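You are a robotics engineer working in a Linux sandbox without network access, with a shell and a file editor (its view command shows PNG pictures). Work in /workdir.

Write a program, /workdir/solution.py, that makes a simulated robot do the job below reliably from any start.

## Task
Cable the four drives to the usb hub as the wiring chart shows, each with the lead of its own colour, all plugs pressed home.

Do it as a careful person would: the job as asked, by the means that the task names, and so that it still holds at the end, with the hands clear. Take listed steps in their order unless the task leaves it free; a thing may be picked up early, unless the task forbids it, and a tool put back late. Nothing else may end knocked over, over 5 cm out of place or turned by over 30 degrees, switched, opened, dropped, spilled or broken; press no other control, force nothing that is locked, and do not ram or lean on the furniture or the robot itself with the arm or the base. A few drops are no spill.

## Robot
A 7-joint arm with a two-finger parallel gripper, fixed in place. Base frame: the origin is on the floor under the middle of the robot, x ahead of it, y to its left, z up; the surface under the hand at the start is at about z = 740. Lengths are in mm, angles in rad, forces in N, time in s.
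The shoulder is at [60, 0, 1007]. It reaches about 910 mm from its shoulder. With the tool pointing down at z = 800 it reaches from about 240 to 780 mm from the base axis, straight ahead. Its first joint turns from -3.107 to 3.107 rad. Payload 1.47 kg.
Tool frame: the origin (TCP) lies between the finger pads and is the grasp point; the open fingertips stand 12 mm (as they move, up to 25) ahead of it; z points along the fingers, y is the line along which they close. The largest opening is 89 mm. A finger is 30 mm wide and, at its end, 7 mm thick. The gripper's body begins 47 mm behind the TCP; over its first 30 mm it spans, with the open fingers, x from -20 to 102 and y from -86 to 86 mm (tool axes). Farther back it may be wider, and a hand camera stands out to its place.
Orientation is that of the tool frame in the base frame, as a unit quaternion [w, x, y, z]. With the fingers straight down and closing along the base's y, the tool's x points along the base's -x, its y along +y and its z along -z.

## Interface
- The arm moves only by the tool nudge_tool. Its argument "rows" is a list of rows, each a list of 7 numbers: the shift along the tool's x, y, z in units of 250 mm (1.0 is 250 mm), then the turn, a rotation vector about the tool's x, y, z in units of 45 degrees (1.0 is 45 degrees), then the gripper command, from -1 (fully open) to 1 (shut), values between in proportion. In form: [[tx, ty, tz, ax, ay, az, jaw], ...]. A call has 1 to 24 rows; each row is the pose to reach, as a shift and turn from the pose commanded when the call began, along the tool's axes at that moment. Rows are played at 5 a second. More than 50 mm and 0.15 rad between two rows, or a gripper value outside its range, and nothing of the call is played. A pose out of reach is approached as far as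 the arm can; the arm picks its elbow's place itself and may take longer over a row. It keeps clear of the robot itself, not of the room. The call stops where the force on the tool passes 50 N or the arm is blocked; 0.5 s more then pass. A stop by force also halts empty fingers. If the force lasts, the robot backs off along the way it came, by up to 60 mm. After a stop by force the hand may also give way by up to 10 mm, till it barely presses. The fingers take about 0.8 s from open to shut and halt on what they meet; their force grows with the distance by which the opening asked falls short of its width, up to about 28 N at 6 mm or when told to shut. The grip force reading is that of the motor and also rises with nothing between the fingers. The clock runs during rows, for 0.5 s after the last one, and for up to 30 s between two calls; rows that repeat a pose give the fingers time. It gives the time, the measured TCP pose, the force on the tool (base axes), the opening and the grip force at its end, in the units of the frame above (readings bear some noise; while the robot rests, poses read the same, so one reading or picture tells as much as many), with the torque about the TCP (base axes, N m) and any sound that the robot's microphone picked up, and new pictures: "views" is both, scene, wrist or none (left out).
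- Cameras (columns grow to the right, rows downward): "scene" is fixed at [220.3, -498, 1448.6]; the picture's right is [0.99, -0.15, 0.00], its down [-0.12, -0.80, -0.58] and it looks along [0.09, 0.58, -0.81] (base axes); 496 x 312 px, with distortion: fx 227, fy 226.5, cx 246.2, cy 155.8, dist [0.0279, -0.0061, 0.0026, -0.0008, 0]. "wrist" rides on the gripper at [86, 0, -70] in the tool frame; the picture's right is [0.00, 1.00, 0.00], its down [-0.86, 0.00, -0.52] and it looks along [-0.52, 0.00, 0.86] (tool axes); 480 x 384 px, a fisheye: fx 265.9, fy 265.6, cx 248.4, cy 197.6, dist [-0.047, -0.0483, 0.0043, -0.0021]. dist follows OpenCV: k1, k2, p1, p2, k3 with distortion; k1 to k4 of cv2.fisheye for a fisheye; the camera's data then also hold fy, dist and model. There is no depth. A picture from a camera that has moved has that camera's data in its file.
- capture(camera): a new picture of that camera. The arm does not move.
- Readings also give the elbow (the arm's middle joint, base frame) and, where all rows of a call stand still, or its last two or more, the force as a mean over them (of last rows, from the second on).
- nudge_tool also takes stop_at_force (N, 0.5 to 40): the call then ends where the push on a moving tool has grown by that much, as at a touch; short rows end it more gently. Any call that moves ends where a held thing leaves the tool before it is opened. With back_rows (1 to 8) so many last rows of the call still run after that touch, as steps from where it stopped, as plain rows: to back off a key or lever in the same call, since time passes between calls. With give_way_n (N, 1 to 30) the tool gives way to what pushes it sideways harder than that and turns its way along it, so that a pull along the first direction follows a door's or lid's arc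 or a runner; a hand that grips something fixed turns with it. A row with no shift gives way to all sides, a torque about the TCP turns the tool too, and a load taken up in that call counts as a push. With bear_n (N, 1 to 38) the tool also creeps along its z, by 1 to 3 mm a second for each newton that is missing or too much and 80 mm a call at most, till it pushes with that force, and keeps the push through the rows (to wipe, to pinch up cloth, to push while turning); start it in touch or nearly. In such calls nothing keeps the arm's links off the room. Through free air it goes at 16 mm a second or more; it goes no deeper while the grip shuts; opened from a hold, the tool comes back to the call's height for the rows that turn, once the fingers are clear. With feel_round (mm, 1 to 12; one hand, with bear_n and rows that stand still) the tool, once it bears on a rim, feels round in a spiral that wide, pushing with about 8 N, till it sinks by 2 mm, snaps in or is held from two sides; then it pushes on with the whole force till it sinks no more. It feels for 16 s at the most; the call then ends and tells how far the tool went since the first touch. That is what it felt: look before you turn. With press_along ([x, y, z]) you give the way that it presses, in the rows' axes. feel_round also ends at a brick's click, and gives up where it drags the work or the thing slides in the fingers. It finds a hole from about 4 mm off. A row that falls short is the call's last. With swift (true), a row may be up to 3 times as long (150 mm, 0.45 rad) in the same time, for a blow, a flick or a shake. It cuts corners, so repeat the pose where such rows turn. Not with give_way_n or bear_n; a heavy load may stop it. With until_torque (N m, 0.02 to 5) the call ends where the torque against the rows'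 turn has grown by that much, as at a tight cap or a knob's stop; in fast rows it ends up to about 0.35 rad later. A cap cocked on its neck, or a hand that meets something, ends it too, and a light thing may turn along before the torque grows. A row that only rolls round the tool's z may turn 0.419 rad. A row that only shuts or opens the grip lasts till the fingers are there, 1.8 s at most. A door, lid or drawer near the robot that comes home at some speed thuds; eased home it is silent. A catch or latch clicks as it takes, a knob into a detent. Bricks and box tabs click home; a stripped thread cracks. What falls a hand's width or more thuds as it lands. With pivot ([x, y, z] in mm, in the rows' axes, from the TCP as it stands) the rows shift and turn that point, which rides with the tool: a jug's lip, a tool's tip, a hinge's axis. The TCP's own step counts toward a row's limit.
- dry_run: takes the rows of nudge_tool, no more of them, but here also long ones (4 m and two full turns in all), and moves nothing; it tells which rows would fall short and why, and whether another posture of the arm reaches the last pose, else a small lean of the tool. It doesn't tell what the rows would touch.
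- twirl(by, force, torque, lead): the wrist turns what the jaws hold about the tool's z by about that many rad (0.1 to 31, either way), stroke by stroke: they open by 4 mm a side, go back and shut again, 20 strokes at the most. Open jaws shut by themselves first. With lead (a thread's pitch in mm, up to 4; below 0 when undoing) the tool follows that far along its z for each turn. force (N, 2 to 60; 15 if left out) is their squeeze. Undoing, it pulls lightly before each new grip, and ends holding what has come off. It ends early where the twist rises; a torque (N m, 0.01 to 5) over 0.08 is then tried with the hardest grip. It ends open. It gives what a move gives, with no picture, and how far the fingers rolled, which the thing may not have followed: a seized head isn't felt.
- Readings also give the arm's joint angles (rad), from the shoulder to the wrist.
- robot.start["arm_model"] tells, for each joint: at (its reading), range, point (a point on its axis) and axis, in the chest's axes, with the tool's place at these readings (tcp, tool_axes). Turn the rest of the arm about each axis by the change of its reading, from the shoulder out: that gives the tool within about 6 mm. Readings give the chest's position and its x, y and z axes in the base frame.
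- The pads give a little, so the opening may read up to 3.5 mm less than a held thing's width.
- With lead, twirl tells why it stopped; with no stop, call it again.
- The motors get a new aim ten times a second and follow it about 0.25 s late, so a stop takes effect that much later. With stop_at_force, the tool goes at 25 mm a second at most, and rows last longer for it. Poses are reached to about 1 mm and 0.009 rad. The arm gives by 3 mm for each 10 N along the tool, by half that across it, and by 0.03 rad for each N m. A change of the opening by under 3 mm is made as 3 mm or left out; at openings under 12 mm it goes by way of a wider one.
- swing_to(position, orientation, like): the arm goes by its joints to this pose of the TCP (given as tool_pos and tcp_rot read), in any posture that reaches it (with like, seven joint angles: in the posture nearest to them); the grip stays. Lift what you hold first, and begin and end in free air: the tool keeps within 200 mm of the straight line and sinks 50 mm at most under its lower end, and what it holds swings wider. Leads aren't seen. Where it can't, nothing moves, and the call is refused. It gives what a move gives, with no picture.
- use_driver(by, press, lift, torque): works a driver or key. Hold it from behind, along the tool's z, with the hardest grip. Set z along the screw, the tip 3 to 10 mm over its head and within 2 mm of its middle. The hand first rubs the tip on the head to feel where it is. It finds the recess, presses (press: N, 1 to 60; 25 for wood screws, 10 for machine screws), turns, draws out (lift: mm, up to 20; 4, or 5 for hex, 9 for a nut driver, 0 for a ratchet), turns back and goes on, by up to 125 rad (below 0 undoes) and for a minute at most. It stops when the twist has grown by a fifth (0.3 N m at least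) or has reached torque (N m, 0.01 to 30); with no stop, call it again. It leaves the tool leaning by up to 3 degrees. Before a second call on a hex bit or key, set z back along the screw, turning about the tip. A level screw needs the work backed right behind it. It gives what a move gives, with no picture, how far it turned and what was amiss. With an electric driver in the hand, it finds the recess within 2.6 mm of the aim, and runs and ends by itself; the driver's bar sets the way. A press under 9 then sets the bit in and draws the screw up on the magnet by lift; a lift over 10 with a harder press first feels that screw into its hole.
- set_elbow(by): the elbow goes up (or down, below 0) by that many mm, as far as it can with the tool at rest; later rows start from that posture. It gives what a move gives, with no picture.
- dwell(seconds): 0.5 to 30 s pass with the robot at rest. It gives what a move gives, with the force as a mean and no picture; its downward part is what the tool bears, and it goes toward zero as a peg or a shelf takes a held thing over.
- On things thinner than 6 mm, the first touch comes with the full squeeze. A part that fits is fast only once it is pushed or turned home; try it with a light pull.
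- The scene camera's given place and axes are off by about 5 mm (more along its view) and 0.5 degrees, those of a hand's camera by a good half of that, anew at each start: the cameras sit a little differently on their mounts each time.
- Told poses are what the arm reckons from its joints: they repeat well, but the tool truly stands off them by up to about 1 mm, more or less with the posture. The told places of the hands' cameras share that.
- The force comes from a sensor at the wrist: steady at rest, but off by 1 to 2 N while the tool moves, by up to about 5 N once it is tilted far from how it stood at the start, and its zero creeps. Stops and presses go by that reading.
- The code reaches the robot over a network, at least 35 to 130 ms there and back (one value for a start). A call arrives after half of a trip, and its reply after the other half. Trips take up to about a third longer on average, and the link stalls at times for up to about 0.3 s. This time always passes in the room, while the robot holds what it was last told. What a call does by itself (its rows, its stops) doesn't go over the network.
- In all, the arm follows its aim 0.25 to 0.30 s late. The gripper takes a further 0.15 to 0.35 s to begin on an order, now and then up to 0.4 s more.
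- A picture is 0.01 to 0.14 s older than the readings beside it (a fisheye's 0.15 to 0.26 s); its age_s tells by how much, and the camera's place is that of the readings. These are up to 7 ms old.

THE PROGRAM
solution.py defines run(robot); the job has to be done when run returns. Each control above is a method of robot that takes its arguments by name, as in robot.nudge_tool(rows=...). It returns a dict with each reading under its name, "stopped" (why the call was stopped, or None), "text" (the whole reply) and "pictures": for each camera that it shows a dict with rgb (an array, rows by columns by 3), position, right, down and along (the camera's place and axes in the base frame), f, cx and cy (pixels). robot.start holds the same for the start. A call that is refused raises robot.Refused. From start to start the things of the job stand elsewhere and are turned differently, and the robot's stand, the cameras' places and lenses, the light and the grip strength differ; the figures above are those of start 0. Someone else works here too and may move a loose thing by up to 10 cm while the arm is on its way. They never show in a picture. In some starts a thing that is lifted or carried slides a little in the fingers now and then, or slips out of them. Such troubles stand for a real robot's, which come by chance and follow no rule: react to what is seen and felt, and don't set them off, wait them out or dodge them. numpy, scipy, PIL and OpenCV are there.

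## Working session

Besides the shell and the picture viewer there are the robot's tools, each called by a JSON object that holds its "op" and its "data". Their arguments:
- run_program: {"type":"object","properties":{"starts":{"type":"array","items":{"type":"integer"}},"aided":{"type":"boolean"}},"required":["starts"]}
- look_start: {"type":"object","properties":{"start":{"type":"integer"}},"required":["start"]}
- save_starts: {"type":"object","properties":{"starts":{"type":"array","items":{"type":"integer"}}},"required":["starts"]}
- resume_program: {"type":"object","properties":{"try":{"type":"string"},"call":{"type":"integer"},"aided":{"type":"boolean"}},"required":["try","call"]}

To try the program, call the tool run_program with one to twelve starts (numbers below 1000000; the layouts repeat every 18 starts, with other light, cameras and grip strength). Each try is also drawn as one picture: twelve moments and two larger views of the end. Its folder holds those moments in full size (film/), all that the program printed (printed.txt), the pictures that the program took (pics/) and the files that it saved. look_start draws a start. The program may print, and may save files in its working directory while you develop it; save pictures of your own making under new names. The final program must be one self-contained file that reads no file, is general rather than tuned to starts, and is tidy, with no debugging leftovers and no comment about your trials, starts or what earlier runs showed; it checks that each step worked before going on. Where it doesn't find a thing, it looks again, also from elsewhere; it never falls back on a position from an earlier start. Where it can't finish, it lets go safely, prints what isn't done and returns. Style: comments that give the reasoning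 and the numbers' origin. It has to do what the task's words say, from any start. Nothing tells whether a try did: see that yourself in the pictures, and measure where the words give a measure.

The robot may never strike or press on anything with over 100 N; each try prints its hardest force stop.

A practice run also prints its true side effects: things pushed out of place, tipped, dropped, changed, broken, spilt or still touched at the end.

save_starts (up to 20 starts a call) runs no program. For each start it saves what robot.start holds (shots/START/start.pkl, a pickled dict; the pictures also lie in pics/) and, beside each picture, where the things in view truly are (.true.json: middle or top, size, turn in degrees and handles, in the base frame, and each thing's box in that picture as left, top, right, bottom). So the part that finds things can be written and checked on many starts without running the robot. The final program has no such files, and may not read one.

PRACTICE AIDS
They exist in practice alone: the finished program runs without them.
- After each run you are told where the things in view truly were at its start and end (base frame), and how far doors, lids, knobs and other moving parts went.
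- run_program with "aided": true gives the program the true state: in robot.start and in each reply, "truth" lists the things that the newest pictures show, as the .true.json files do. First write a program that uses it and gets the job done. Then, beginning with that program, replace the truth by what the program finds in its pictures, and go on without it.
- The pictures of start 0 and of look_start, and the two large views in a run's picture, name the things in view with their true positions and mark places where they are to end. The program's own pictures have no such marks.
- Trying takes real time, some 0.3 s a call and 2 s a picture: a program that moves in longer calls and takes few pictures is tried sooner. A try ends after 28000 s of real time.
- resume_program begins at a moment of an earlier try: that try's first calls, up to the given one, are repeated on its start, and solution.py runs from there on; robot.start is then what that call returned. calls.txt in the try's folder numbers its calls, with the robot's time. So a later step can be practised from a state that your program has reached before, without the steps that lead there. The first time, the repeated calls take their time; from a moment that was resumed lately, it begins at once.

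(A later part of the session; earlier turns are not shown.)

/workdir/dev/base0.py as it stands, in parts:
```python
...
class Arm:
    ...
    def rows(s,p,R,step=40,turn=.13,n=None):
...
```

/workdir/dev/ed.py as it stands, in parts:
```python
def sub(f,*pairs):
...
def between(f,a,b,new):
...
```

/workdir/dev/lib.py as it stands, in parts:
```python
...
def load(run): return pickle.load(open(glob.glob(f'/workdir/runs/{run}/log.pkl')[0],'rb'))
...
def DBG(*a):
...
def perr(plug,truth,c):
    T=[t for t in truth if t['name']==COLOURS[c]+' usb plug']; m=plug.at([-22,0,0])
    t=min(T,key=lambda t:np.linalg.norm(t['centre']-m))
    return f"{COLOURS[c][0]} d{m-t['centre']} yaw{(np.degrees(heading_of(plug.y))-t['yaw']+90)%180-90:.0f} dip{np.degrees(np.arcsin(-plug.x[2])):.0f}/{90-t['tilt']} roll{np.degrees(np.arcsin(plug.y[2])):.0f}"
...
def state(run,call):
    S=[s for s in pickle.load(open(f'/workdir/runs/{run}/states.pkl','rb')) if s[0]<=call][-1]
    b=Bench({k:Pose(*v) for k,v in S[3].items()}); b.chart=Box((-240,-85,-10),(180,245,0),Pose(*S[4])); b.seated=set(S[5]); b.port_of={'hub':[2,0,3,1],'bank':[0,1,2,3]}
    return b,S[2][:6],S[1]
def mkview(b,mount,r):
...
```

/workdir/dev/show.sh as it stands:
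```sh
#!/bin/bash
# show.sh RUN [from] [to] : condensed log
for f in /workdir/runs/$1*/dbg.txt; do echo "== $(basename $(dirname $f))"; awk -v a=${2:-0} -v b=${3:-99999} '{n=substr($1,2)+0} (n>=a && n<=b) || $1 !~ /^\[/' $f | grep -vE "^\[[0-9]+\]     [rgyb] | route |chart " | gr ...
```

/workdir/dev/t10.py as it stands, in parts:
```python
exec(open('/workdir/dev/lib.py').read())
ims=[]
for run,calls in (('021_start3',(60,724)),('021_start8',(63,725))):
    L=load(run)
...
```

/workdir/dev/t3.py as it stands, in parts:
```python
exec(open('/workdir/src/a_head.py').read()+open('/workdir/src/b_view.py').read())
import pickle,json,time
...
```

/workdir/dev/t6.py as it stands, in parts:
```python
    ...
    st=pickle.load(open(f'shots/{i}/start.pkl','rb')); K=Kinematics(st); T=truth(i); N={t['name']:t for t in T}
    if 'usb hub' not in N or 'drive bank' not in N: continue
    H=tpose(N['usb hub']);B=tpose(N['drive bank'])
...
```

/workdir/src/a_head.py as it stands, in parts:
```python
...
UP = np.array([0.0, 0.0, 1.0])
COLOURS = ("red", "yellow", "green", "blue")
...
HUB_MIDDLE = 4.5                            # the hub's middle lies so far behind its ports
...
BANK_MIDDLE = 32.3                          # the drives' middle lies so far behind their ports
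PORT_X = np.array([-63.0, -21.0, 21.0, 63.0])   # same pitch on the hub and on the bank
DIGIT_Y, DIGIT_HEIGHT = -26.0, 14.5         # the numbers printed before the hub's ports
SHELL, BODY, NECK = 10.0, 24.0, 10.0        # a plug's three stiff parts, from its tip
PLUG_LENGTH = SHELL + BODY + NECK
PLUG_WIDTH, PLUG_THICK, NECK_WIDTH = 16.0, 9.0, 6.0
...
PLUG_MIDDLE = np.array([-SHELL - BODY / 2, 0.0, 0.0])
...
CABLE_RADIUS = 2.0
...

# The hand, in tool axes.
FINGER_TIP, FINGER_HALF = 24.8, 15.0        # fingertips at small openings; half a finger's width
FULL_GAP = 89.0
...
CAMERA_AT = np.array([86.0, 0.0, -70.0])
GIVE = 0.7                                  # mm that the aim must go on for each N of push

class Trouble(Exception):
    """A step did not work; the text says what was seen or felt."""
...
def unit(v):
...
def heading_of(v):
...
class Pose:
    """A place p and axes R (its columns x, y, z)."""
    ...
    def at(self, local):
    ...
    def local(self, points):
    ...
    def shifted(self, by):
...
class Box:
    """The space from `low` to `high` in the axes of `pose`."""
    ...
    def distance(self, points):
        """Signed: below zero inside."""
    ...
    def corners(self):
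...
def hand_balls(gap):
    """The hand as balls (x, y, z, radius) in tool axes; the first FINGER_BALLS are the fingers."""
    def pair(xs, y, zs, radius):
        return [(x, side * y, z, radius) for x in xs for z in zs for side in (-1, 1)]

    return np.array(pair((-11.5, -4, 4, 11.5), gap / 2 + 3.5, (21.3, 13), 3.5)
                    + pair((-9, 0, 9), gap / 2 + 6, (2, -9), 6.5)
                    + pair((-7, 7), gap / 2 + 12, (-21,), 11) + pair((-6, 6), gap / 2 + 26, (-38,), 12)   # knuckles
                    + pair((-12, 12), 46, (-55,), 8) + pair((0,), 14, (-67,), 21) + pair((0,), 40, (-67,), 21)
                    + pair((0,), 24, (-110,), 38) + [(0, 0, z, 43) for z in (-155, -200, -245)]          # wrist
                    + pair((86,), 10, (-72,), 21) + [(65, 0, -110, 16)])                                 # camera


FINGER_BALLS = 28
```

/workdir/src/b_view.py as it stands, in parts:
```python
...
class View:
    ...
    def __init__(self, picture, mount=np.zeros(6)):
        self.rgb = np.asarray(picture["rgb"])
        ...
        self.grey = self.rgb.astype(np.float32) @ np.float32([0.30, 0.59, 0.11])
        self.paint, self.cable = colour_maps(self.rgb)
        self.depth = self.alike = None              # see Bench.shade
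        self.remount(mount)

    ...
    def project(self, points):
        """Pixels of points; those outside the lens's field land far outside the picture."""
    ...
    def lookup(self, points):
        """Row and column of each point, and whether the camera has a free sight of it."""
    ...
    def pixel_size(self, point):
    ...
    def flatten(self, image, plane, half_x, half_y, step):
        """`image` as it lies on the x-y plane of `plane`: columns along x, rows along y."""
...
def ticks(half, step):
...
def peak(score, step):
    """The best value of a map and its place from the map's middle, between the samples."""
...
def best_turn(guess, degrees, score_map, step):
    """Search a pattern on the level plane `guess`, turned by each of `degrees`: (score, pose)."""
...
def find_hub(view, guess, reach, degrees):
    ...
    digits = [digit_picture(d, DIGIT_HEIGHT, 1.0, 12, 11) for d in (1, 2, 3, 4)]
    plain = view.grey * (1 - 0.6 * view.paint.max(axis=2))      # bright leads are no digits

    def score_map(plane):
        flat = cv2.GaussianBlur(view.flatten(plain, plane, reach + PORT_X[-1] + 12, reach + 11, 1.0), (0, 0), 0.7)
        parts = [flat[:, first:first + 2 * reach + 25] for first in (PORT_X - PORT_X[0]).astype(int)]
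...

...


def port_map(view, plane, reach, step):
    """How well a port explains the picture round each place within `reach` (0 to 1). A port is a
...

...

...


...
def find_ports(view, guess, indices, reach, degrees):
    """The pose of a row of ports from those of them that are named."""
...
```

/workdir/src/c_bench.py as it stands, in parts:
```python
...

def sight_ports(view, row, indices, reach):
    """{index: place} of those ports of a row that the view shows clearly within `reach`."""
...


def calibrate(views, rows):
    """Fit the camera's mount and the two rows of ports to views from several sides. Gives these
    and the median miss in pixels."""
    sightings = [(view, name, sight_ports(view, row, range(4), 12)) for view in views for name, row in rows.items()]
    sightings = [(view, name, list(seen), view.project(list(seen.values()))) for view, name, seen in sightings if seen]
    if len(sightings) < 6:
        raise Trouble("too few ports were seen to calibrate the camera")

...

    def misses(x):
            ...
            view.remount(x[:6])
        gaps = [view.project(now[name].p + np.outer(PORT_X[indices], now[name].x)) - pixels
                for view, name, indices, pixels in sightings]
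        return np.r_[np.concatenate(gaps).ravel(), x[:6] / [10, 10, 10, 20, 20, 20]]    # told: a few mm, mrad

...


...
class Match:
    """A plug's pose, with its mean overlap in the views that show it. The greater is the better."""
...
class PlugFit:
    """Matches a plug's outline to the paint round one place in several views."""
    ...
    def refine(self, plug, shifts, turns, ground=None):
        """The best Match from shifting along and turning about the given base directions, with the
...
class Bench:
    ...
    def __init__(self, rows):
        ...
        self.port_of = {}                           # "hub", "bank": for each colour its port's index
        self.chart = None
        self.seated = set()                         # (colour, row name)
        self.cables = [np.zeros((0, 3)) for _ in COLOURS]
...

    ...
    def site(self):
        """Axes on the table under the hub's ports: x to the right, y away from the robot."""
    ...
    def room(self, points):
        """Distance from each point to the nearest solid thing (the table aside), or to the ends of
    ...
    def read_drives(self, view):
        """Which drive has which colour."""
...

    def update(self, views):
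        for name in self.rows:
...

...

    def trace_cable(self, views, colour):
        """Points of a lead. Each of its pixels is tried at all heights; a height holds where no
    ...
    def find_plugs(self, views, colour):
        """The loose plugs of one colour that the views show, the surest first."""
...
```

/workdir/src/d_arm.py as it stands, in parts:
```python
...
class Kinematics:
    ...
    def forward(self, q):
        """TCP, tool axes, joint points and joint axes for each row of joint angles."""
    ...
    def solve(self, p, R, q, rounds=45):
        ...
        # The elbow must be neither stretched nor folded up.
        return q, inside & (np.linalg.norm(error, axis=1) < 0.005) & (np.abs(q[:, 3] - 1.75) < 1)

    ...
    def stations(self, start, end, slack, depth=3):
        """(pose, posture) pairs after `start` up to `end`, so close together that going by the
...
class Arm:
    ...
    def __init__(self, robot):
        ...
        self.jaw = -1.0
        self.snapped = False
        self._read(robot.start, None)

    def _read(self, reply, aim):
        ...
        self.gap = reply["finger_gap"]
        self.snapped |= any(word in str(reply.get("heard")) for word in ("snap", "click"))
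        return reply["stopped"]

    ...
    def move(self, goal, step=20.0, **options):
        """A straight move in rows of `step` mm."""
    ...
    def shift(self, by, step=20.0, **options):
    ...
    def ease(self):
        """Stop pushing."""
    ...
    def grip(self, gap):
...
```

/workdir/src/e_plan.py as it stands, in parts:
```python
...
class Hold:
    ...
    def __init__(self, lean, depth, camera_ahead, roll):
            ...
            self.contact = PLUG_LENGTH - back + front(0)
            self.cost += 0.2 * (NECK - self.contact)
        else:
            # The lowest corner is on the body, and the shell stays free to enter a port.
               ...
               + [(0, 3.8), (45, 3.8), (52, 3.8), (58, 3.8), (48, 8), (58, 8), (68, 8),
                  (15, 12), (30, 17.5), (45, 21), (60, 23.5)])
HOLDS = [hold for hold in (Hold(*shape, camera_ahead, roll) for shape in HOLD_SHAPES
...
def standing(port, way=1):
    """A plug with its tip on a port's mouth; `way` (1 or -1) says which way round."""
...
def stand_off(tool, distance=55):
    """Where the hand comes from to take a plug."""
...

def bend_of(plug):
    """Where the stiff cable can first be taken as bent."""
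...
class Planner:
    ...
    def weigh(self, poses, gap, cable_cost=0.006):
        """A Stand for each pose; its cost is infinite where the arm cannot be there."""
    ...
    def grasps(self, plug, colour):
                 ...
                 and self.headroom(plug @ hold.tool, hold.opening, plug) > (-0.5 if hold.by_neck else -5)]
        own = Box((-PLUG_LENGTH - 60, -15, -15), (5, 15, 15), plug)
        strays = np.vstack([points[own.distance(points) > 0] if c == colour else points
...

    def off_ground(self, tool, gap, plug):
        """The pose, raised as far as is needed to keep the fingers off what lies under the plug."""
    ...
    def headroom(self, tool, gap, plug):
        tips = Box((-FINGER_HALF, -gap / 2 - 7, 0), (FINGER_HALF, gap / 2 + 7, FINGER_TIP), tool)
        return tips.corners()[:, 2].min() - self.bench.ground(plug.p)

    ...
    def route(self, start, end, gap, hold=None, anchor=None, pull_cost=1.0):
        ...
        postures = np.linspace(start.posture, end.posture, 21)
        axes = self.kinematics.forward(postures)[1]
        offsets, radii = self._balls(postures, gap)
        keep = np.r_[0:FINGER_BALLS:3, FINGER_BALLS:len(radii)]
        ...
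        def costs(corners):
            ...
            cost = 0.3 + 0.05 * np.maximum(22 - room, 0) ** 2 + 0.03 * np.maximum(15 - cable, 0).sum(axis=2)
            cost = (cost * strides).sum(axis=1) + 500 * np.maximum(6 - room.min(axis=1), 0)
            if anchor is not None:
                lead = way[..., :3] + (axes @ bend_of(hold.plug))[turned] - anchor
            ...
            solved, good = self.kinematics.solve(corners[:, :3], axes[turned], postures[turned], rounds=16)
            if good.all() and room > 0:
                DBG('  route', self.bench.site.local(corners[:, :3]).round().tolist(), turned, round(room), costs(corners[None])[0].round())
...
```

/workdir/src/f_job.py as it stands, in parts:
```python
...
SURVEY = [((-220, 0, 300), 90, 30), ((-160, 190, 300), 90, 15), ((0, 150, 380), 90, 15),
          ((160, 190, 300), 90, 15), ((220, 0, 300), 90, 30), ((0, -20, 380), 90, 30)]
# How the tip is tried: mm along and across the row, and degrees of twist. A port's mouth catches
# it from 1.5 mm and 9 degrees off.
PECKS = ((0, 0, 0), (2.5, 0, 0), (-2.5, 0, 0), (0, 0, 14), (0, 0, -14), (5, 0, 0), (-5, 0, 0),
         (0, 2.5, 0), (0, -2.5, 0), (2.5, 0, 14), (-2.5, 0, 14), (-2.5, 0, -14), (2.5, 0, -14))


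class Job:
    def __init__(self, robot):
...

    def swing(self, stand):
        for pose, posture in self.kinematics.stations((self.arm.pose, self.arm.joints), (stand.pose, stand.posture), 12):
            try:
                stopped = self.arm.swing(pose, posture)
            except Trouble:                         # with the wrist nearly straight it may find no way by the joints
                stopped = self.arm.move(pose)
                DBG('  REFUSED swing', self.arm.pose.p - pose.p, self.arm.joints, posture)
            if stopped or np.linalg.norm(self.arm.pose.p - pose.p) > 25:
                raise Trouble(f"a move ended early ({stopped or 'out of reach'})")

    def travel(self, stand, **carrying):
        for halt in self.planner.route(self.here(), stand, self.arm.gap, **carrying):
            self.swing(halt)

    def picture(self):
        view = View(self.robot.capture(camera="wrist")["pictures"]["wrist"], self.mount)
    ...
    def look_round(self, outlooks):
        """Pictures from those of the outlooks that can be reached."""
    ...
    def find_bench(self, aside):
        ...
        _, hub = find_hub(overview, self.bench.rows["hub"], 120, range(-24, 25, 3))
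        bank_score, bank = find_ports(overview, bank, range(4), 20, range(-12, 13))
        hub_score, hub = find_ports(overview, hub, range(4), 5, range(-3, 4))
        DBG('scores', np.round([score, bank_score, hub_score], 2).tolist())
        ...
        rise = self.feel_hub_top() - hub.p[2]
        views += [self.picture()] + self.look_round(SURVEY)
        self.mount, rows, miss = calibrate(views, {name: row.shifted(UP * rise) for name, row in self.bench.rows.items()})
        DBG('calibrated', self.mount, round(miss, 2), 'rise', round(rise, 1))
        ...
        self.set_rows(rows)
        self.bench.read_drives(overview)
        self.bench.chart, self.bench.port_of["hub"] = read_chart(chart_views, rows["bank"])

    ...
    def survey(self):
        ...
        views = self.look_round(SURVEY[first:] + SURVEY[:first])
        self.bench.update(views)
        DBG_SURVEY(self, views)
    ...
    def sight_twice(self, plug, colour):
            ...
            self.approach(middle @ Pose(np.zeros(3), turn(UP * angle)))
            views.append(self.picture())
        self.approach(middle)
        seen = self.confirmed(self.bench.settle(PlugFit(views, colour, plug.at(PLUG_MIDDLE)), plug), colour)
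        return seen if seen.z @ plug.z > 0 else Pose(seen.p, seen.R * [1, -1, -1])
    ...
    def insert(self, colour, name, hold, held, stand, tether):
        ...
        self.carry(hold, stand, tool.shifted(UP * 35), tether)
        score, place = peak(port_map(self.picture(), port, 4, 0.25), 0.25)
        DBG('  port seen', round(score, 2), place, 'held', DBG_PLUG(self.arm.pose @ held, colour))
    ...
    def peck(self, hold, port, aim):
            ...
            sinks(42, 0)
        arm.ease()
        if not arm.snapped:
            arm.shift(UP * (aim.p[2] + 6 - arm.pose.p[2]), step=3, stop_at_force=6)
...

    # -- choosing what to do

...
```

View /workdir/v/m.png

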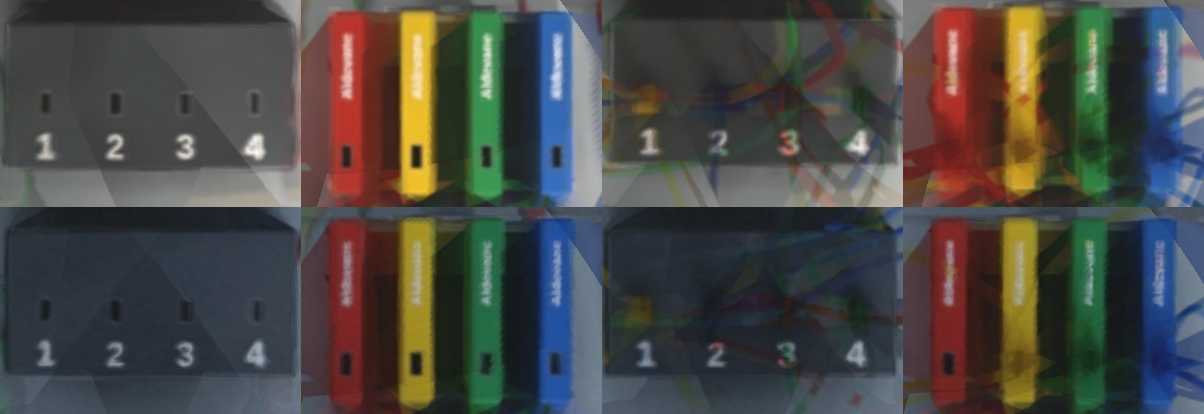

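```bash
cd /workdir && export OMP_NUM_THREADS=1 && cp -r src /tmp/src_before && cat > /tmp/e.py <<'E'
exec(open('/workdir/dev/ed.py').read())
sub('a_head.py', '''SHELL, BODY, NECK = 10.0''', '''# White print at each port (a number, a drive's label): how far behind it, and half its field's size.
PRINT = {"hub": (DIGIT_Y, 10, 10), "bank": (54.5, 8, 27)}
SHELL, BODY, NECK = 10.0''')
sub('b_view.py', '''        self.paint, self.cable = colour_maps''', '''        self.white = self.rgb.min(axis=2).astype(np.float32)
        self.paint, self.cable = colour_maps''',
'''    plain = view.grey * (1 - 0.6 * view.paint.max(axis=2))      # bright leads are no digits
''', '', 'view.flatten(plain, plane', 'view.flatten(view.white, plane')
between('b_view.py', 'def port_map(', None, '''def port_map(view, plane, reach):
    """How well a port explains the picture round each place within `reach` (0 to 1). A port is a
    13 x 5.5 mm slot in a thin rim; either may glint or be dark, so both brightnesses are free."""
    half_x, half_y = 6.0, 10.0
    x, y = np.meshgrid(ticks(half_x, FINE), ticks(half_y, FINE))
    blur = 1.3 * view.pixel_size(plane.p)

    def patch(a, b):
        return (erf((a - x) / blur) + erf((a + x) / blur)) * (erf((b - y) / blur) + erf((b + y) / blur))

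    shapes = np.stack([1 + 0 * x, x, y, patch(2.75, 6.5), patch(3.5, 7.25)], axis=-1)
    basis = np.linalg.qr(shapes.reshape(-1, 5))[0].T.reshape(5, *x.shape).astype(np.float32)
    flat = view.flatten(view.grey, plane, half_x + reach, half_y + reach, FINE)
    flat -= flat.mean()
    parts = [cv2.matchTemplate(flat, b, cv2.TM_CCORR) ** 2 for b in basis]
    whole = cv2.matchTemplate(flat * flat, np.ones_like(basis[0]), cv2.TM_CCORR) - sum(parts[:3])
    return (parts[3] + parts[4]) / (np.maximum(whole, 0) + 2.0 * x.size)     # the sum is for the grain


def port_pose(row, index):
    return row.shifted(row.x * PORT_X[index])


# Something flat by which a row is found: its place in the row's axes, and a function like port_map.
Mark = collections.namedtuple("Mark", "place score_map")
PORTS = [Mark(np.array([x, 0, 0]), port_map) for x in PORT_X]


def print_mark(views, row, x, y, half_x, half_y):
    """A piece of print as the views show it. It can still be seen when plugs fill the ports."""
    patch = np.median([view.flatten(view.white, Pose(row.at([x, y, 0]), row.R), half_x, half_y, FINE) for view in views], axis=0)

    def score_map(view, plane, reach):
        flat = view.flatten(view.white, plane, half_x + reach, half_y + reach, FINE)
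        return np.maximum(cv2.matchTemplate(flat, patch, cv2.TM_CCOEFF_NORMED), 0) ** 2

    return Mark(np.array([x, y, 0]), score_map)


def find_marks(view, guess, marks, reach, degrees):
    """The pose of a row from its marks."""
    return best_turn(guess, degrees, lambda plane: np.mean(
        [mark.score_map(view, Pose(plane.at(mark.place), plane.R), reach) for mark in marks], axis=0), FINE)


def sight_marks(view, row, marks, reach):
    """(place in the row, place seen) for those marks that the view shows clearly within `reach`."""
    _, row = find_marks(view, row, marks, reach, [0])
    seen = []
    for mark in marks:
        score, off = peak(mark.score_map(view, Pose(row.at(mark.place), row.R), 2.5), FINE)
        if score > 0.55 and np.abs(off).max() < 2.3:        # other things score under 0.4
            seen.append((mark.place, row.at(mark.place + off)))
    return seen


''')
sub('a_head.py', '''GIVE = 0.7''', '''FINE = 0.5                                  # mm between samples where a place has to be exact
GIVE = 0.7''')
between('c_bench.py', 'def sight_ports', 'def calibrate', '')
sub('c_bench.py', '''    sightings = [(view, name, sight_ports(view, row, range(4), 12)) for view in views for name, row in rows.items()]
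    sightings = [(view, name, list(seen), view.project(list(seen.values()))) for view, name, seen in sightings if seen]
''', '''    sightings = [(view, name, np.array(sight_marks(view, row, PORTS, 12))) for view in views for name, row in rows.items()]
    sightings = [(view, name, seen[:, 0], view.project(seen[:, 1])) for view, name, seen in sightings if len(seen)]
''', '''        gaps = [view.project(now[name].p + np.outer(PORT_X[indices], now[name].x)) - pixels
                for view, name, indices, pixels in sightings]
''', '''        gaps = [view.project(now[name].at(places)) - pixels for view, name, places, pixels in sightings]
''', '''        self.chart = None
''', '''        self.prints = {}                            # "hub", "bank": its marks other than the ports
        self.chart = None
''')
between('c_bench.py', '    def update(self', '    def trace_cable', '''    def note_prints(self, views):
        self.prints = {name: [print_mark(views, row, x, *PRINT[name]) for x in PORT_X] for name, row in self.rows.items()}

    def update(self, views, popped):
        """Note where everything is now. `popped` says that a plug was heard to leave a port."""
        for name in self.rows:
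            self.follow_row(views, name)
        self.seated = {seat for seat in self.seated if self.shown_empty(views, *seat) < (2 if popped else 4)}
        self.cables = [self.trace_cable(views, colour) for colour in range(4)]
        self.plugs = [self.find_plugs(views, colour) for colour in range(4)]

    def shown_empty(self, views, colour, name):
        """How many of the views show that no plug is in a port: on the hub there is no paint where it
        would stand; on a drive, which has the same paint, the bare mouth is seen."""
        def paint(view, pose):
            return view.flatten(view.paint, pose, 1, 2, 1.0).max(axis=2)

        port = self.port(colour, name)
        if name == "hub":
            body = port.shifted(UP * 0.75 * BODY)
            return sum(view.lookup(body.p)[2] and paint(view, body).max() < 0.3 for view in views)
        return sum(port_map(view, port, 2).max() > 0.55 and paint(view, port).min() < 0.6 for view in views)

    def follow_row(self, views, name):
        """Find a row again by its marks, searching widely if it has been moved."""
        marks = self.prints[name] + [PORTS[i] for c, i in enumerate(self.port_of[name]) if (c, name) not in self.seated]

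        def fitted(row):
            """The count of sightings that agree, and the pose that they agree on."""
            def moved(x):
                return Pose.flat(row.p + [x[0], x[1], 0], heading_of(row.x) + x[2] / 100)

            def misses(x):
                return np.r_[np.ravel(moved(x).at(seen[:, 0]) - seen[:, 1]), 0.1 * x]

            seen = np.reshape([entry for view in views for entry in sight_marks(view, row, marks, 10)], (-1, 2, 3))
            best = moved(least_squares(misses, np.zeros(3), loss="soft_l1", f_scale=0.5).x)
            return np.sum(np.linalg.norm(best.at(seen[:, 0]) - seen[:, 1], axis=1) < 1.5), best

        count, row = fitted(self.rows[name])
        if count < 2 * len(views):
            finder = find_hub if name == "hub" else find_bank
            for view in views:
                _, found = finder(view, self.rows[name], 130, range(-30, 31, 3))
                count, row = max((count, row), fitted(find_marks(view, found, marks, 15, range(-6, 7))[1]), key=lambda f: f[0])
            DBG('  searched', name, self.rows[name].local(row.p), count)
        DBG2('  row', name, count)
        if count >= 4:
            self.rows[name] = row

''')
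sub('f_job.py', 'find_ports(overview, bank, range(4),', 'find_marks(overview, bank, PORTS,', 'find_ports(overview, hub, range(4),', 'find_marks(overview, hub, PORTS,',
'''        views += [self.picture()] + self.look_round(SURVEY)
        self.mount, rows, miss = calibrate(views,''', '''        views.append(self.picture())
        round_views = self.look_round(SURVEY)
        self.mount, rows, miss = calibrate(views + round_views,''',
'''        self.bench.read_drives(overview)
''', '''        self.bench.note_prints(round_views)
        self.bench.read_drives(overview)
''', 'peak(port_map(self.picture(), port, 4, 0.25), 0.25)', 'peak(port_map(self.picture(), port, 4), FINE)')
E
python3 /tmp/e.py && cat > dev/t11.py <<'E'
exec(open('/workdir/dev/lib.py').read())
from multiprocessing import Pool
def one(run):
    global DBG2,DBG
    L=load(run); S=pickle.load(open(f'/workdir/runs/{run}/states.pkl','rb')); out=[]; b=None; msgs=[]
    DBG2=lambda *a: msgs.append(a[2]); DBG=lambda *a: msgs.append('S')
    for s in S:
        bb,mount,k=state(run,s[0]); R=[r for n,r in L[k-6:k]]
        if b is None: b=bb
        V=[mkview(b,mount,r) for r in R]; T=[t for r in R for t in r['truth']]
        if not b.prints: b.note_prints(V)
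        TT={t['name']:t for t in T}
        tr={'hub':TT['usb hub'],'bank':TT['drive bank']}
        mid=lambda n: b.rows[n].at([0,HUB_MIDDLE if n=='hub' else BANK_MIDDLE,0])[:2]
        if s is S[0]: off={n:mid(n)-tr[n]['centre'][:2] for n in tr}; t0={n:np.array(tr[n]['centre'][:2]) for n in tr}
        b.seated={(c,n) for c in range(4) for n in b.rows if any(t['name']==COLOURS[c]+' usb plug' and np.linalg.norm((b.port(c,n).p+[0,0,13]-t['centre'])*[.2,.2,1])<4 for t in T)}
        msgs.clear(); t=time.time()
        for n in b.rows: b.follow_row(V,n)
        full=[int(b.shown_empty(V,*x)) for x in b.seated]; emp={n:[int(b.shown_empty(V,c,n)) for c in range(4) if (c,n) not in b.seated] for n in b.rows}
        out.append(f"{s[0]} "+' '.join(f"{n[0]} mv{tr[n]['centre'][:2]-t0[n]} e{mid(n)-tr[n]['centre'][:2]-off[n]}" for n in tr)+f" {msgs} full{max(full,default=0)} emp{list(emp.values())} {time.time()-t:.1f}s")
    return run+'\n'+'\n'.join(out[::2])
for o in Pool(2).map(one,['021_start0','021_start8','021_start17','021_start2']): print(o.replace('  ',' ').replace('[ ','['))
E
python3 dev/t11.py | cut -c1-160
```

```text
021_start0
64 h mv[0. 0.] e[-0.1 -0. ] b mv[0. 0.] e[-0. 0.] [39, 41] full0 emp[[4, 5, 6, 4], [4, 4, 3, 5]] 0.3s
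197 h mv[0. 0.] e[-0.5 0.3] b mv[0. 0.] e[-0.2 0.4] [39, 40] full0 emp[[4, 5, 6, 4], [4, 4, 4]] 0.2s
284 h mv[0. 0.] e[-0.6 -0.1] b mv[0. 0.] e[-0.4 -0.1] [28, 40] full0 emp[[3, 4, 5], [4, 4, 4]] 0.2s
387 h mv[0. 0.] e[-0.2 -0.1] b mv[0. 0.] e[0. -0.1] [24, 33] full0 emp[[3, 5], [4, 4]] 0.2s
509 h mv[0. 0.] e[-0.5 -0.1] b mv[0. 0.] e[-0.2 -0.1] [17, 32] full0 emp[[3], [4, 4]] 0.2s
747 h mv[-12.  4.] e[-0.7 1. ] b mv[-8. 37.] e[0.3 0.5] ['S', 17, 'S', 28] full3 emp[[4], [3, 4]] 3.2s
808 h mv[-12.  4.] e[-0.7 0.7] b mv[-8. 37.] e[0.3 0.3] [18, 34] full0 emp[[3], [3, 4, 3]] 0.2s
021_start8
63 h mv[0. 0.] e[-0.  0.1] b mv[0. 0.] e[0.1 -0.1] [29, 28] full0 emp[[4, 5, 5, 4], [4, 4, 3, 3]] 0.3s
174 h mv[0. 0.] e[-0.1 0. ] b mv[0. 0.] e[-0.4 0.2] [30, 35] full0 emp[[3, 4, 5], [4, 4, 3]] 0.2s
283 h mv[0. 0.] e[-0.6 0. ] b mv[0. 0.] e[-0.8 0.5] [27, 28] full0 emp[[3, 5], [4, 3]] 0.2s
397 h mv[0. 0.] e[-0.7 0.5] b mv[0. 0.] e[-1.1 0.6] [18, 15] full0 emp[[2], [4]] 0.2s
623 h mv[0. 0.] e[-0.6 0.5] b mv[0. 0.] e[-1.1 0.9] [20, 18] full0 emp[[2], [4]] 0.2s
725 h mv[0. 0.] e[-0.2 0.3] b mv[0. 0.] e[-0.7 1.1] [13, 15] full1 emp[[], [4]] 0.1s
791 h mv[10. 13.] e[-1.1 1.1] b mv[0. 0.] e[-0.6 0.4] [13, 15] full1 emp[[], [4]] 0.1s
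897 h mv[10. 13.] e[-0.9 1.3] b mv[0. 0.] e[-0.8 0.5] [16, 26] full0 emp[[], [4]] 0.1s
021_start17
65 h mv[0. 0.] e[-0.1 -0. ] b mv[0. 0.] e[0.1 0. ] [36, 39] full0 emp[[4, 5, 5, 4], [3, 2, 3, 5]] 0.2s
303 h mv[0. 0.] e[-0.  0.1] b mv[0. 0.] e[-0.2 0.3] [40, 41] full0 emp[[4, 5, 5, 4], [3, 2, 3]] 0.2s
416 h mv[0. 0.] e[-0.3 0.2] b mv[0. 0.] e[-0.5 0.4] [31, 34] full0 emp[[2, 4, 4], [4, 3]] 0.2s
505 h mv[0. 0.] e[-0.2 -0. ] b mv[0. 0.] e[-0.3 0.2] [23, 26] full1 emp[[2, 4], [4, 3]] 0.2s
576 h mv[0. 0.] e[-0.2 0. ] b mv[0. 0.] e[-0.3 0.2] [25, 31] full0 emp[[2, 4], [4, 3]] 0.2s
673 h mv[0. 0.] e[-0. -0.] b mv[0. 0.] e[-0.2 0. ] [22, 29] full0 emp[[2, 4], [3, 3]] 0.2s
805 h mv[0. 0.] e[-0.3 0. ] b mv[0. 0.] e[-0.5 0.3] [17, 28] full1 emp[[2], [4]] 0.2s
909 h mv[0. 0.] e[-0.3 0.1] b mv[0. 0.] e[-0.4 0.1] [15, 20] full0 emp[[], [4]] 0.1s
988 h mv[0. 0.] e[-0.  0.2] b mv[0. 0.] e[0.5 0.1] [14, 14] full1 emp[[], []] 0.1s
021_start2
65 h mv[0. 0.] e[0.1 -0. ] b mv[0. 0.] e[-0.1 -0. ] [31, 27] full0 emp[[4, 5, 5, 4], [4, 3, 3, 5]] 0.3s
178 h mv[0. 0.] e[0.4 -0. ] b mv[0. 0.] e[0.3 0.1] [29, 30] full0 emp[[3, 5, 5], [4, 2, 4]] 0.2s
277 h mv[0. 0.] e[-0. 0.] b mv[0. 0.] e[-0.3 0.1] [30, 26] full0 emp[[3, 5, 5], [4, 4]] 0.2s
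359 h mv[0. 0.] e[-0.2 -0. ] b mv[0. 0.] e[-0.9 0.2] [25, 30] full0 emp[[3, 5], [4, 4]] 0.2s
429 h mv[0. 0.] e[0. 0.] b mv[0. 0.] e[-0.5 0.1] [23, 29] full0 emp[[3, 5], [4, 4]] 0.2s
526 h mv[0. 0.] e[-0.2 0.1] b mv[0. 0.] e[-0.5 0.2] [23, 31] full0 emp[[3, 5], [4, 4]] 0.2s
620 h mv[0. 0.] e[0.2 0.1] b mv[0. 0.] e[-0.2 0.3] [19, 30] full1 emp[[2], [4, 4]] 0.2s
733 h mv[0. 0.] e[0.1 -0.2] b mv[0. 0.] e[-0.4 -0.1] [17, 13] full0 emp[[3], []] 0.1s
```

```bash
cd /workdir && W=130 dev/show.sh 021_start3 60 118 | head -20; W=130 dev/show.sh 021_start8 444 601 | head -50; W=130 dev/show.sh 021_start2 733 830 | head -36
```

```text
== 021_start3
[60] SURVEY t 70.4 hub [355.1 372.5 788.6] -50.7 bank [459.7 462. 830.6] []
[60] choices 1.3 bb287 N58/4a0; 2.0 yb237 N52/4a0; 2.2 bh287 N58/4a0; 2.6 yb-112 N0/4b0; 3.7 gb-104 N0/4b0; 4.0 gh248 N45/4a0;
[60] DO blue bank N58/4a0 direct way -1
[69] close 0.91 err[0.3 0.6 1.1] tdip0 dip-0 roll0
[71] close 0.92 err[0. 0.4 1.1] tdip0 dip-0 roll0
[73] close 0.93 err[-0.3 0.6 1.1] tdip0 dip-0 roll0
[75] touched [-0. -0.1 -0.8]
[78] close 0.89 err[-0.3 0.4 1. ] tdip0 dip-0 roll0
[83] gripped 6.0 true[0.3 -0.3 0. ] tilt90 yaw2
[89] port seen 0.97 [0.3 0.6 0. ] held err[-0. -1. -0.1] tdip89 dip90 roll0
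[89] peck 0 0 0
[92] touch [0.2 0.3 -1. ] free [-0.3 -0.1 -0.5]
[96] 12 sink 3.2 [-0.3 -1.2 12.2] 6.0 False
[98] 22 sink 9.1 [-0.2 -2.1 15.1] 6.0 True
[98] 32 sink 9.1 [-0.2 -2.1 15.1] 6.0 True
[98] 42 sink 9.1 [-0.2 -2.1 15.1] 6.0 True
[118] SURVEY t 149.3 hub [355.4 371.9 788.6] -50.7 bank [459.9 461.7 830.6] ['bb']
[118] choices -5.8 bh-43 N45/21a0; -3.5 bh-43 None; 2.1 yb236 N52/4a0; 3.9 gh247 N45/4a0; 4.5 gb-104 None; 4.6 yb-113 None;
[118] DO blue hub N45/21a0 direct way 1
== 021_start8
[444] SURVEY t 622.4 hub [297.2 439.9 788.5] -45.2 bank [404.8 544.5 830.5] ['bb', 'bh', 'gh', 'yb', 'yh']
[444] choices 6.2 rb-105 None; 6.7 rh225 N58/4a0; 8.3 rh-105 None; 9.9 rh225 None; 11.8 rb225 N58/4a0; 13.9 rb225 None;
[444] staging rb (4.6, B0/4b0, array([163.5, -53.8, 4.5]), array([-0.8, -0.6, 0. ]))
[444] DO red hub N58/4a0 direct way -1
[450] close 0.92 err[-1.1 -0.5 1. ] tdip0 dip-0 roll0
[452] close 0.92 err[-0.2 0.3 1. ] tdip0 dip-0 roll0
[454] close 0.93 err[-0.3 0.2 1. ] tdip0 dip-0 roll0
[456] touched [0.5 -0.1 -1.1]
[460] close 0.94 err[-0.4 0.2 0.6] tdip0 dip-0 roll0
[463] gripped 5.9 true[0.9 0.7 0.4] tilt90 yaw0
[471] port seen 0.3 [2.3 2.5 0. ] held err[-1.4 0.1 0.3] tdip90 dip90 roll0
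[471] peck 0 0 0
[474] touch [-0.3 0.6 0.6] free [-1. -0.7 -0.2]
[476] 12 sink 0.7 [0.5 0.6 12.2] 5.9 False
[479] true[-5.5 1. -0.7] tilt1 yaw0
[479] peck 2.5 0 0
[484] touch [-0.5 0.1 0.5] free [-0.7 -0.2 -0.2]
[486] 12 sink 0.9 [0.4 0. 12.8] 5.9 False
[488] 22 sink 1.1 [0.3 2. 22.2] 6.4 False
[491] true[-5.5 1.7 -0. ] tilt5 yaw1
[491] peck -2.5 0 0
[495] touch [0. 0.1 0.4] free [-0.4 -0.4 -0.4]
[497] 12 sink 0.3 [0.6 -2.9 13.8] 5.9 False
[500] true[-5.5 -1.2 -2.8] tilt5 yaw1
[500] peck 0 0 14
[505] touch [-0.4 0.2 -0.2] free [-1. -0.5 -0.5]
[507] 12 sink 0.4 [0.5 -0.2 12.3] 6.4 False
[510] true[-5.5 0.3 -0. ] tilt5 yaw16
[510] peck 0 0 -14
[513] touch [-0.3 0.5 -0.4] free [-0.8 -0.3 -0.3]
[515] 12 sink 0.3 [0.6 -0.8 13.2] 6.4 False
[518] true[-5.5 -0.4 -0.7] tilt5 yaw-11
[518] peck 5 0 0
[523] touch [-0.2 -0.2 0.4] free [-0.4 -0.2 -0.5]
[525] 12 sink 0.2 [-0.2 -3.2 13.8] 6.4 False
[528] true[-5.5 -1.1 2.8] tilt7 yaw3
[528] peck -5 0 0
[533] touch [0. -0.4 0.4] free [-0.3 -0.2 -0.3]
[535] 12 sink 0.3 [1.1 -3. 13.1] 6.4 False
[538] true[-5.5 -1.2 -4.2] tilt6 yaw5
[538] peck 0 2.5 0
[542] touch [-0.6 0.6 -0.7] free [-0.5 -0.4 -0.3]
[544] 12 sink 0.6 [0.6 0.3 12.2] 6.4 False
[547] true[-5.5 1.7 -0. ] tilt5 yaw7
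[547] peck 0 -2.5 0
[552] touch [-0.2 0.6 -0.4] free [-0.5 -0.2 -0.4]
[554] 12 sink 0.4 [0.8 -1.1 12.4] 5.9 False
[557] true[-6.5 -2.6 0. ] tilt5 yaw10
[557] peck 2.5 0 14
== 021_start2
[733] SURVEY t 1075.5 hub [193.4 396.5 788. ] -42.8 bank [290.8 503.7 830. ] ['bb', 'bh', 'rb', 'rh', 'yb', 'yh']
[733] choices 10.1 gb123 None; 12.4 gb275 N30/18a0; 15.4 gb275 None; 15.5 gh275 None; 15.7 gh275 N58/8a0; 18.5 gh123 None;
[733] staging gb (6.5, B-40/7b3, array([-183.7, -61.2, 8. ]), array([-0.2, -1. , -0. ]))
[733] DO green bank N30/18a0 direct way 1
[737] close 0.95 err[-0.7 0.6 -0.9] tdip29 dip26 roll-0
[739] close 0.95 err[-0.7 0.3 -0.9] tdip29 dip26 roll-0
[741] close 0.87 err[-0.6 0.1 -0.9] tdip29 dip26 roll-0
[744] close 0.83 err[-0.3 0.2 -0.7] tdip29 dip26 roll-0
[749] gripped 5.9 true[0.3 -0.2 0.7] tilt61 yaw0
[755] port seen 0.3 [1. 1.4 0. ] held err[0.4 -1.1 0.5] tdip87 dip90 roll0
[755] peck 0 0 0
[759] touch [0.4 0.1 35.8] free [1.8 2.8 0.5]
[761] 12 sink 0.3 [-0.6 -1.1 12.6] 5.9 False
[764] true[8. -2.7 0.2] tilt9 yaw0
[764] peck 2.5 0 0
[767] touch [-0. 0. 35.5] free [2.6 2.9 1. ]
[769] 12 sink 0.4 [0.3 -2.4 13.3] 5.9 False
[772] true[8. -2.7 0.2] tilt9 yaw0
[772] peck -2.5 0 0
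[777] touch [0.7 0.1 34.2] free [0.5 2.3 0.1]
[780] 12 sink 7.7 [0.1 0.7 12. ] 5.9 False
[781] 22 sink 7.7 [0.1 0.5 20.8] 5.9 False
[783] 32 sink 9.1 [-0.4 0.8 32.6] 5.9 False
[785] 42 sink 10.4 [-0.9 5.3 41.7] 5.9 False
[788] true[9. -0.6 0.9] tilt4 yaw0
[788] peck 0 0 14
[793] touch [-0.1 1.2 25.8] free [2.5 5.6 1.2]
[795] 12 sink 0.6 [1.1 -2.5 15. ] 5.9 False
[798] true[8. -2.7 1.6] tilt12 yaw0
[798] peck 0 0 -14
[803] touch [0.8 0.1 25.9] free [2.6 3.2 0.9]
[805] 12 sink 0.2 [0.7 -2.3 12.7] 5.9 False
[808] true[8. -3.4 -0.5] tilt13 yaw1
[808] peck 5 0 0
[813] touch [0.2 0.3 17. ] free [0.4 1.1 -0.2]
```

```bash
cd /workdir && export OMP_NUM_THREADS=1 && cat > dev/t12.py <<'E'
exec(open('/workdir/dev/lib.py').read())
from multiprocessing import Pool
def one(run):
    L=load(run); S=pickle.load(open(f'/workdir/runs/{run}/states.pkl','rb')); out=[]; b=None
    for s in S:
        bb,mount,k=state(run,s[0]); R=[r for n,r in L[k-6:k]]
        if b is None: b=bb
        V=[mkview(b,mount,r) for r in R]; T=[t for r in R for t in r['truth']]
        if not b.prints: b.note_prints(V)
        for n in b.rows: b.follow_row(V,n)
        b.seated={(c,n) for c in range(4) for n in b.rows if any(t['name']==COLOURS[c]+' usb plug' and np.linalg.norm((b.port(c,n).p+[0,0,13]-t['centre'])*[.2,.2,1])<3 for t in T)}
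        for c,n in b.seated:
            port=b.port(c,n); home=standing(port).shifted(-UP*(SHELL-3)); fit=PlugFit(V,c,home.at(PLUG_MIDDLE))
            m=fit.refine(home,np.eye(3),np.eye(3)[:2]) if fit.windows else Match(0,0,home)
            out.append((n=='hub',m.overlap,m.views,port.p[2]-m.plug.p[2]))
    return out
A=np.array(sum(Pool(2).map(one,['021_start0','021_start8','021_start17','021_start2','021_start3']),[]))
np.set_printoptions(precision=2)
for h in (1,0):
    a=A[A[:,0]==h]; print(h,len(a),'overlap',np.percentile(a[:,1],[5,25,50,75]),'depth',np.percentile(a[:,3],[1,5,25,50,75,95,99]))
    a=a[a[:,1]>0.7]; print('  good',len(a),np.percentile(a[:,3],[0,1,5,25,50,75,95,99]))
st=pickle.load(open('shots/0/start.pkl','rb')); print(st['arm_model']['range'])
E
python3 dev/t12.py | cut -c1-200; grep -h -o "pop[^']*" runs/02*/trace.txt | sort | uniq -c | head; grep -h "pop" runs/021*/trace.txt | cut -c1-220 | head -5
```

```text
1 161 overlap [0.63 0.67 0.7  0.73] depth [4.21 5.25 6.58 7.32 7.85 8.65 9.3 ]
  good 77 [3.59 4.85 6.07 7.12 7.48 7.95 8.71 8.99]
0 160 overlap [0.63 0.7  0.76 0.82] depth [-7.43 -3.62 -0.44  1.79  4.22  6.93  8.9 ]
  good 119 [-7.95 -7.44 -4.11 -0.56  1.01  3.86  6.41  7.33]
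[[-3.05433, 3.05433], [-2.02458, 2.05949], [-3.05433, 3.05433], [-0.05236, 3.15905], [-3.05433, 3.05433], [-1.65806, 3.10669], [-3.05433, 3.05433]]
      1 pop 
731 swing t=1006.1 p=[487.4, -157.6, 1004.2] F=[-0.3, -1.8, -3.2] T=[0.04, 0.31, -0.17] gap=22.0 q=[0.2, 0.7, -0.5, 1.2, -0.2, 2.1, -0.4] pop 
```

```bash
cd /workdir && export OMP_NUM_THREADS=1 && cat > /tmp/e.py <<'E'
exec(open('/workdir/dev/ed.py').read())
sub('c_bench.py','(2 if popped else 4)','(2 if popped else 3)')
sub('a_head.py','''                    + pair((86,), 10, (-72,), 21) + [(65, 0, -110, 16)])                                 # camera''',
'''                    + pair((86,), 10, (-72,), 21) + [(65, 0, -110, 16), (-48, 0, -100, 15)])             # camera, connector''')
sub('d_arm.py','(np.abs(q[:, 3] - 1.75) < 1)','(q[:, 3] > 0.75) & (q[:, 3] < 2.95)',
'''        self.snapped = False
        self._read''','''        self.snapped = self.popped = False          # a plug was heard to go home, to come out
        self._read''',
'''        self.snapped |= any(word in str(reply.get("heard")) for word in ("snap", "click"))
''','''        heard = str(reply.get("heard"))
        self.snapped |= "snap" in heard or "click" in heard
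        self.popped |= "pop" in heard
''')
sub('e_plan.py','''            self.cost += 0.2 * (NECK - self.contact)
''','''            self.cost += 0.2 * (NECK - self.contact) + (lean == 0 and camera_ahead)
''','(15, 12), (30, 17.5), (45, 21), (60, 23.5)','(15, 12), (22, 15), (30, 17.5), (38, 19.5), (45, 21), (60, 23.5)',
'''            if good.all() and room > 0:''','''            if good.all() and room > 0:''',
'''            cost = (cost * strides).sum(axis=1) + 500 * np.maximum(6 - room.min(axis=1), 0)
''','''            stretch = np.linalg.norm(way[..., :3] + wrists[turned] - self.kinematics.shoulder, axis=2)
            cost += 0.02 * (stretch - np.clip(stretch, 255, 620)) ** 2      # beyond, the elbow is folded or straight
            cost = (cost * strides).sum(axis=1) + 500 * np.maximum(6 - room.min(axis=1), 0)
''','''        axes = self.kinematics.forward(postures)[1]
        offsets, radii''','''        places, axes, joints, _ = self.kinematics.forward(postures)
        wrists = joints[:, 5] - places
        offsets, radii''')
between('e_plan.py','        own = Box((-PLUG_LENGTH - 60','    def off_ground','''        own, cable = Box((-PLUG_LENGTH - 60, -15, -15), (5, 15, 15), plug), self.bench.cables[colour]
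        strays = np.vstack([cable[own.distance(cable) > 0], *self.bench.cables[:colour], *self.bench.cables[colour + 1:]])
        near = cKDTree(cable[np.linalg.norm(cable - plug.p, axis=1) < 190])     # a push on this part tilts the plug
        found = {}
        for gap in sorted({hold.opening for hold in holds}):
            kind, balls = [hold for hold in holds if hold.opening == gap], hand_balls(gap)[FINGER_BALLS:]
            tools = [self.off_ground(plug @ hold.tool, gap, plug) for hold in kind]
            stands = self.weigh(tools + [stand_off(tool) for tool in tools], gap, 0.02)
            for hold, stand, before in zip(kind, stands, stands[len(kind):]):
                pinched = min(0.3 * np.sum(jaws(stand.pose, gap).distance(strays) < CABLE_RADIUS), 4)
                pushed = np.clip(np.max(balls[:, 3] + CABLE_RADIUS - near.query(stand.pose.at(balls[:, :3]))[0]), 0, 12)
                raised = (stand.pose.p - (plug @ hold.tool).p)[2]
                stand.cost = max(stand.cost, before.cost) + pinched + 0.35 * pushed + 0.5 * raised
                if np.isfinite(stand.cost):
                    found[hold] = stand
        return found

''')
sub('e_plan.py','''        tips = Box((-FINGER_HALF, -gap / 2 - 7, 0), (FINGER_HALF, gap / 2 + 7, FINGER_TIP), tool)
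        return tips.corners()''','''        return jaws(tool, gap).corners()''',
'''def bend_of(plug):''','''def jaws(tool, gap):
    """The ends of the fingers and the space between them."""
    return Box((-FINGER_HALF, -gap / 2 - 7, -20), (FINGER_HALF, gap / 2 + 7, FINGER_TIP), tool)


def bend_of(plug):''')
between('f_job.py','# How the tip is tried','class Job','''# How the tip is tried: mm along and across the row, and degrees of twist. A port's mouth catches
# it from 1.5 mm and 6 degrees off.
PECKS = ((0, 0, 0), (2.5, 0, 0), (-2.5, 0, 0), (0, 2.2, 0), (0, -2.2, 0), (0, 0, 9), (0, 0, -9), (5, 0, 0), (-5, 0, 0))


''')
sub('f_job.py','self.bench.update(views)','''self.bench.update(views, self.arm.popped)
        self.arm.popped = False''')
between('f_job.py','    def swing(self','    def travel','''    def swing(self, stand):
        for pose, posture in self.kinematics.stations((self.arm.pose, self.arm.joints), (stand.pose, stand.posture), 12):
            before, force = self.arm.pose, self.arm.force
            try:
                stopped = self.arm.swing(pose, posture)
            except Trouble:                         # with the wrist nearly straight it may find no way by the joints
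                stopped = self.arm.move(pose)
            if np.linalg.norm(self.arm.force) > max(11, np.linalg.norm(force) + 4):     # more than a tilt explains
                DBG('  PULL', self.arm.force)
                self.arm.move(before)
                raise Trouble("something held the hand back")
            if stopped or np.linalg.norm(self.arm.pose.p - pose.p) > 25:
                raise Trouble(f"a move ended early ({stopped or 'out of reach'})")

''')
between('f_job.py','        arm.ease()\n','    # -- choosing','''        deep = arm.pose.p[2] < aim.p[2] - SHELL + 1.5
        arm.ease()
        if arm.snapped:
            return True
        # Where no snap was heard, a plug that is all the way in and withstands a light pull is home too.
        return bool(arm.shift(UP * (aim.p[2] + 6 - arm.pose.p[2]), step=1.5, stop_at_force=4)) and deep and arm.pose.p[2] < aim.p[2] - 5

    def let_go(self):
        """Open a little, back out the way the hand points, and rise over the cables. Where one of
        them holds the hand down, give it slack and slide out from under it."""
        arm = self.arm
        if arm.gap < PLUG_WIDTH + 4:
            arm.grip(PLUG_WIDTH + 6)
        height = self.bench.table + CABLE_TOP + FINGER_TIP
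        if arm.pose.p[2] > height - 30:
            return
        arm.shift(-arm.pose.z * 70, step=5, stop_at_force=6)
        low, ahead = arm.pose, unit(np.cross(arm.pose.y, UP))
        for aside in (0 * UP, ahead, -ahead, low.y, -low.y):
            arm.move(low.shifted(60 * aside), step=5, stop_at_force=6)
            if not arm.shift(UP * max(height - arm.pose.p[2], 1), step=8, stop_at_force=6):
                return
            DBG('  withdrawn: held down', arm.force, self.bench.site.local(arm.pose.p))
            arm.shift(UP * (low.p[2] - arm.pose.p[2]), step=8, stop_at_force=10)

''')
sub('a_head.py','''
# The hand, in tool axes.''','''CABLE_TOP = 225.0                           # how high over the table a plugged lead can arch

# The hand, in tool axes.''')
E
python3 /tmp/e.py && cat > dev/t13.py <<'E'
exec(open('/workdir/dev/lib.py').read())
for run,calls in (('021_start3',(118,295,407,520,724)),('021_start8',(119,174,283,397)),('021_start17',(356,505,805))):
    L=load(run)
    for call in calls:
        b,mount,k=state(run,call); V=[mkview(b,mount,r) for n,r in L[k-6:k]]
        print(run,call,[round(np.percentile(b.trace_cable(V,c)[:,2],99)-b.table) for c in range(4)], [round(r['tool_pos'][2]-b.table) for n,r in L[k-6:k]])
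E
python3 dev/t13.py
```

```text
021_start3 118 [80, 2, 2, 154] [290, 210, 196, 277, 197, 211]
021_start3 295 [80, 2, 2, 187] [196, 210, 290, 210, 197, 276]
021_start3 407 [90, 184, 2, 192] [197, 211, 290, 211, 197, 277]
021_start3 520 [74, 187, 194, 167] [210, 197, 276, 196, 210, 291]
021_start3 724 [184, 177, 184, 170] [197, 277, 197, 210, 291, 211]
021_start8 119 [74, 2, 7, 160] [291, 210, 198, 277, 196, 210]
021_start8 174 [75, 2, 7, 170] [276, 196, 210, 290, 210, 198]
021_start8 283 [77, 187, 10, 170] [197, 211, 290, 209, 197, 277]
021_start8 397 [82, 187, 192, 150] [210, 197, 276, 197, 211, 290]
021_start17 356 [81, 2, 2, 182] [197, 209, 290, 209, 197, 276]
021_start17 505 [83, 190, 7, 184] [196, 210, 290, 210, 196, 277]
021_start17 805 [82, 154, 207, 172] [290, 211, 197, 277, 196, 210]
```

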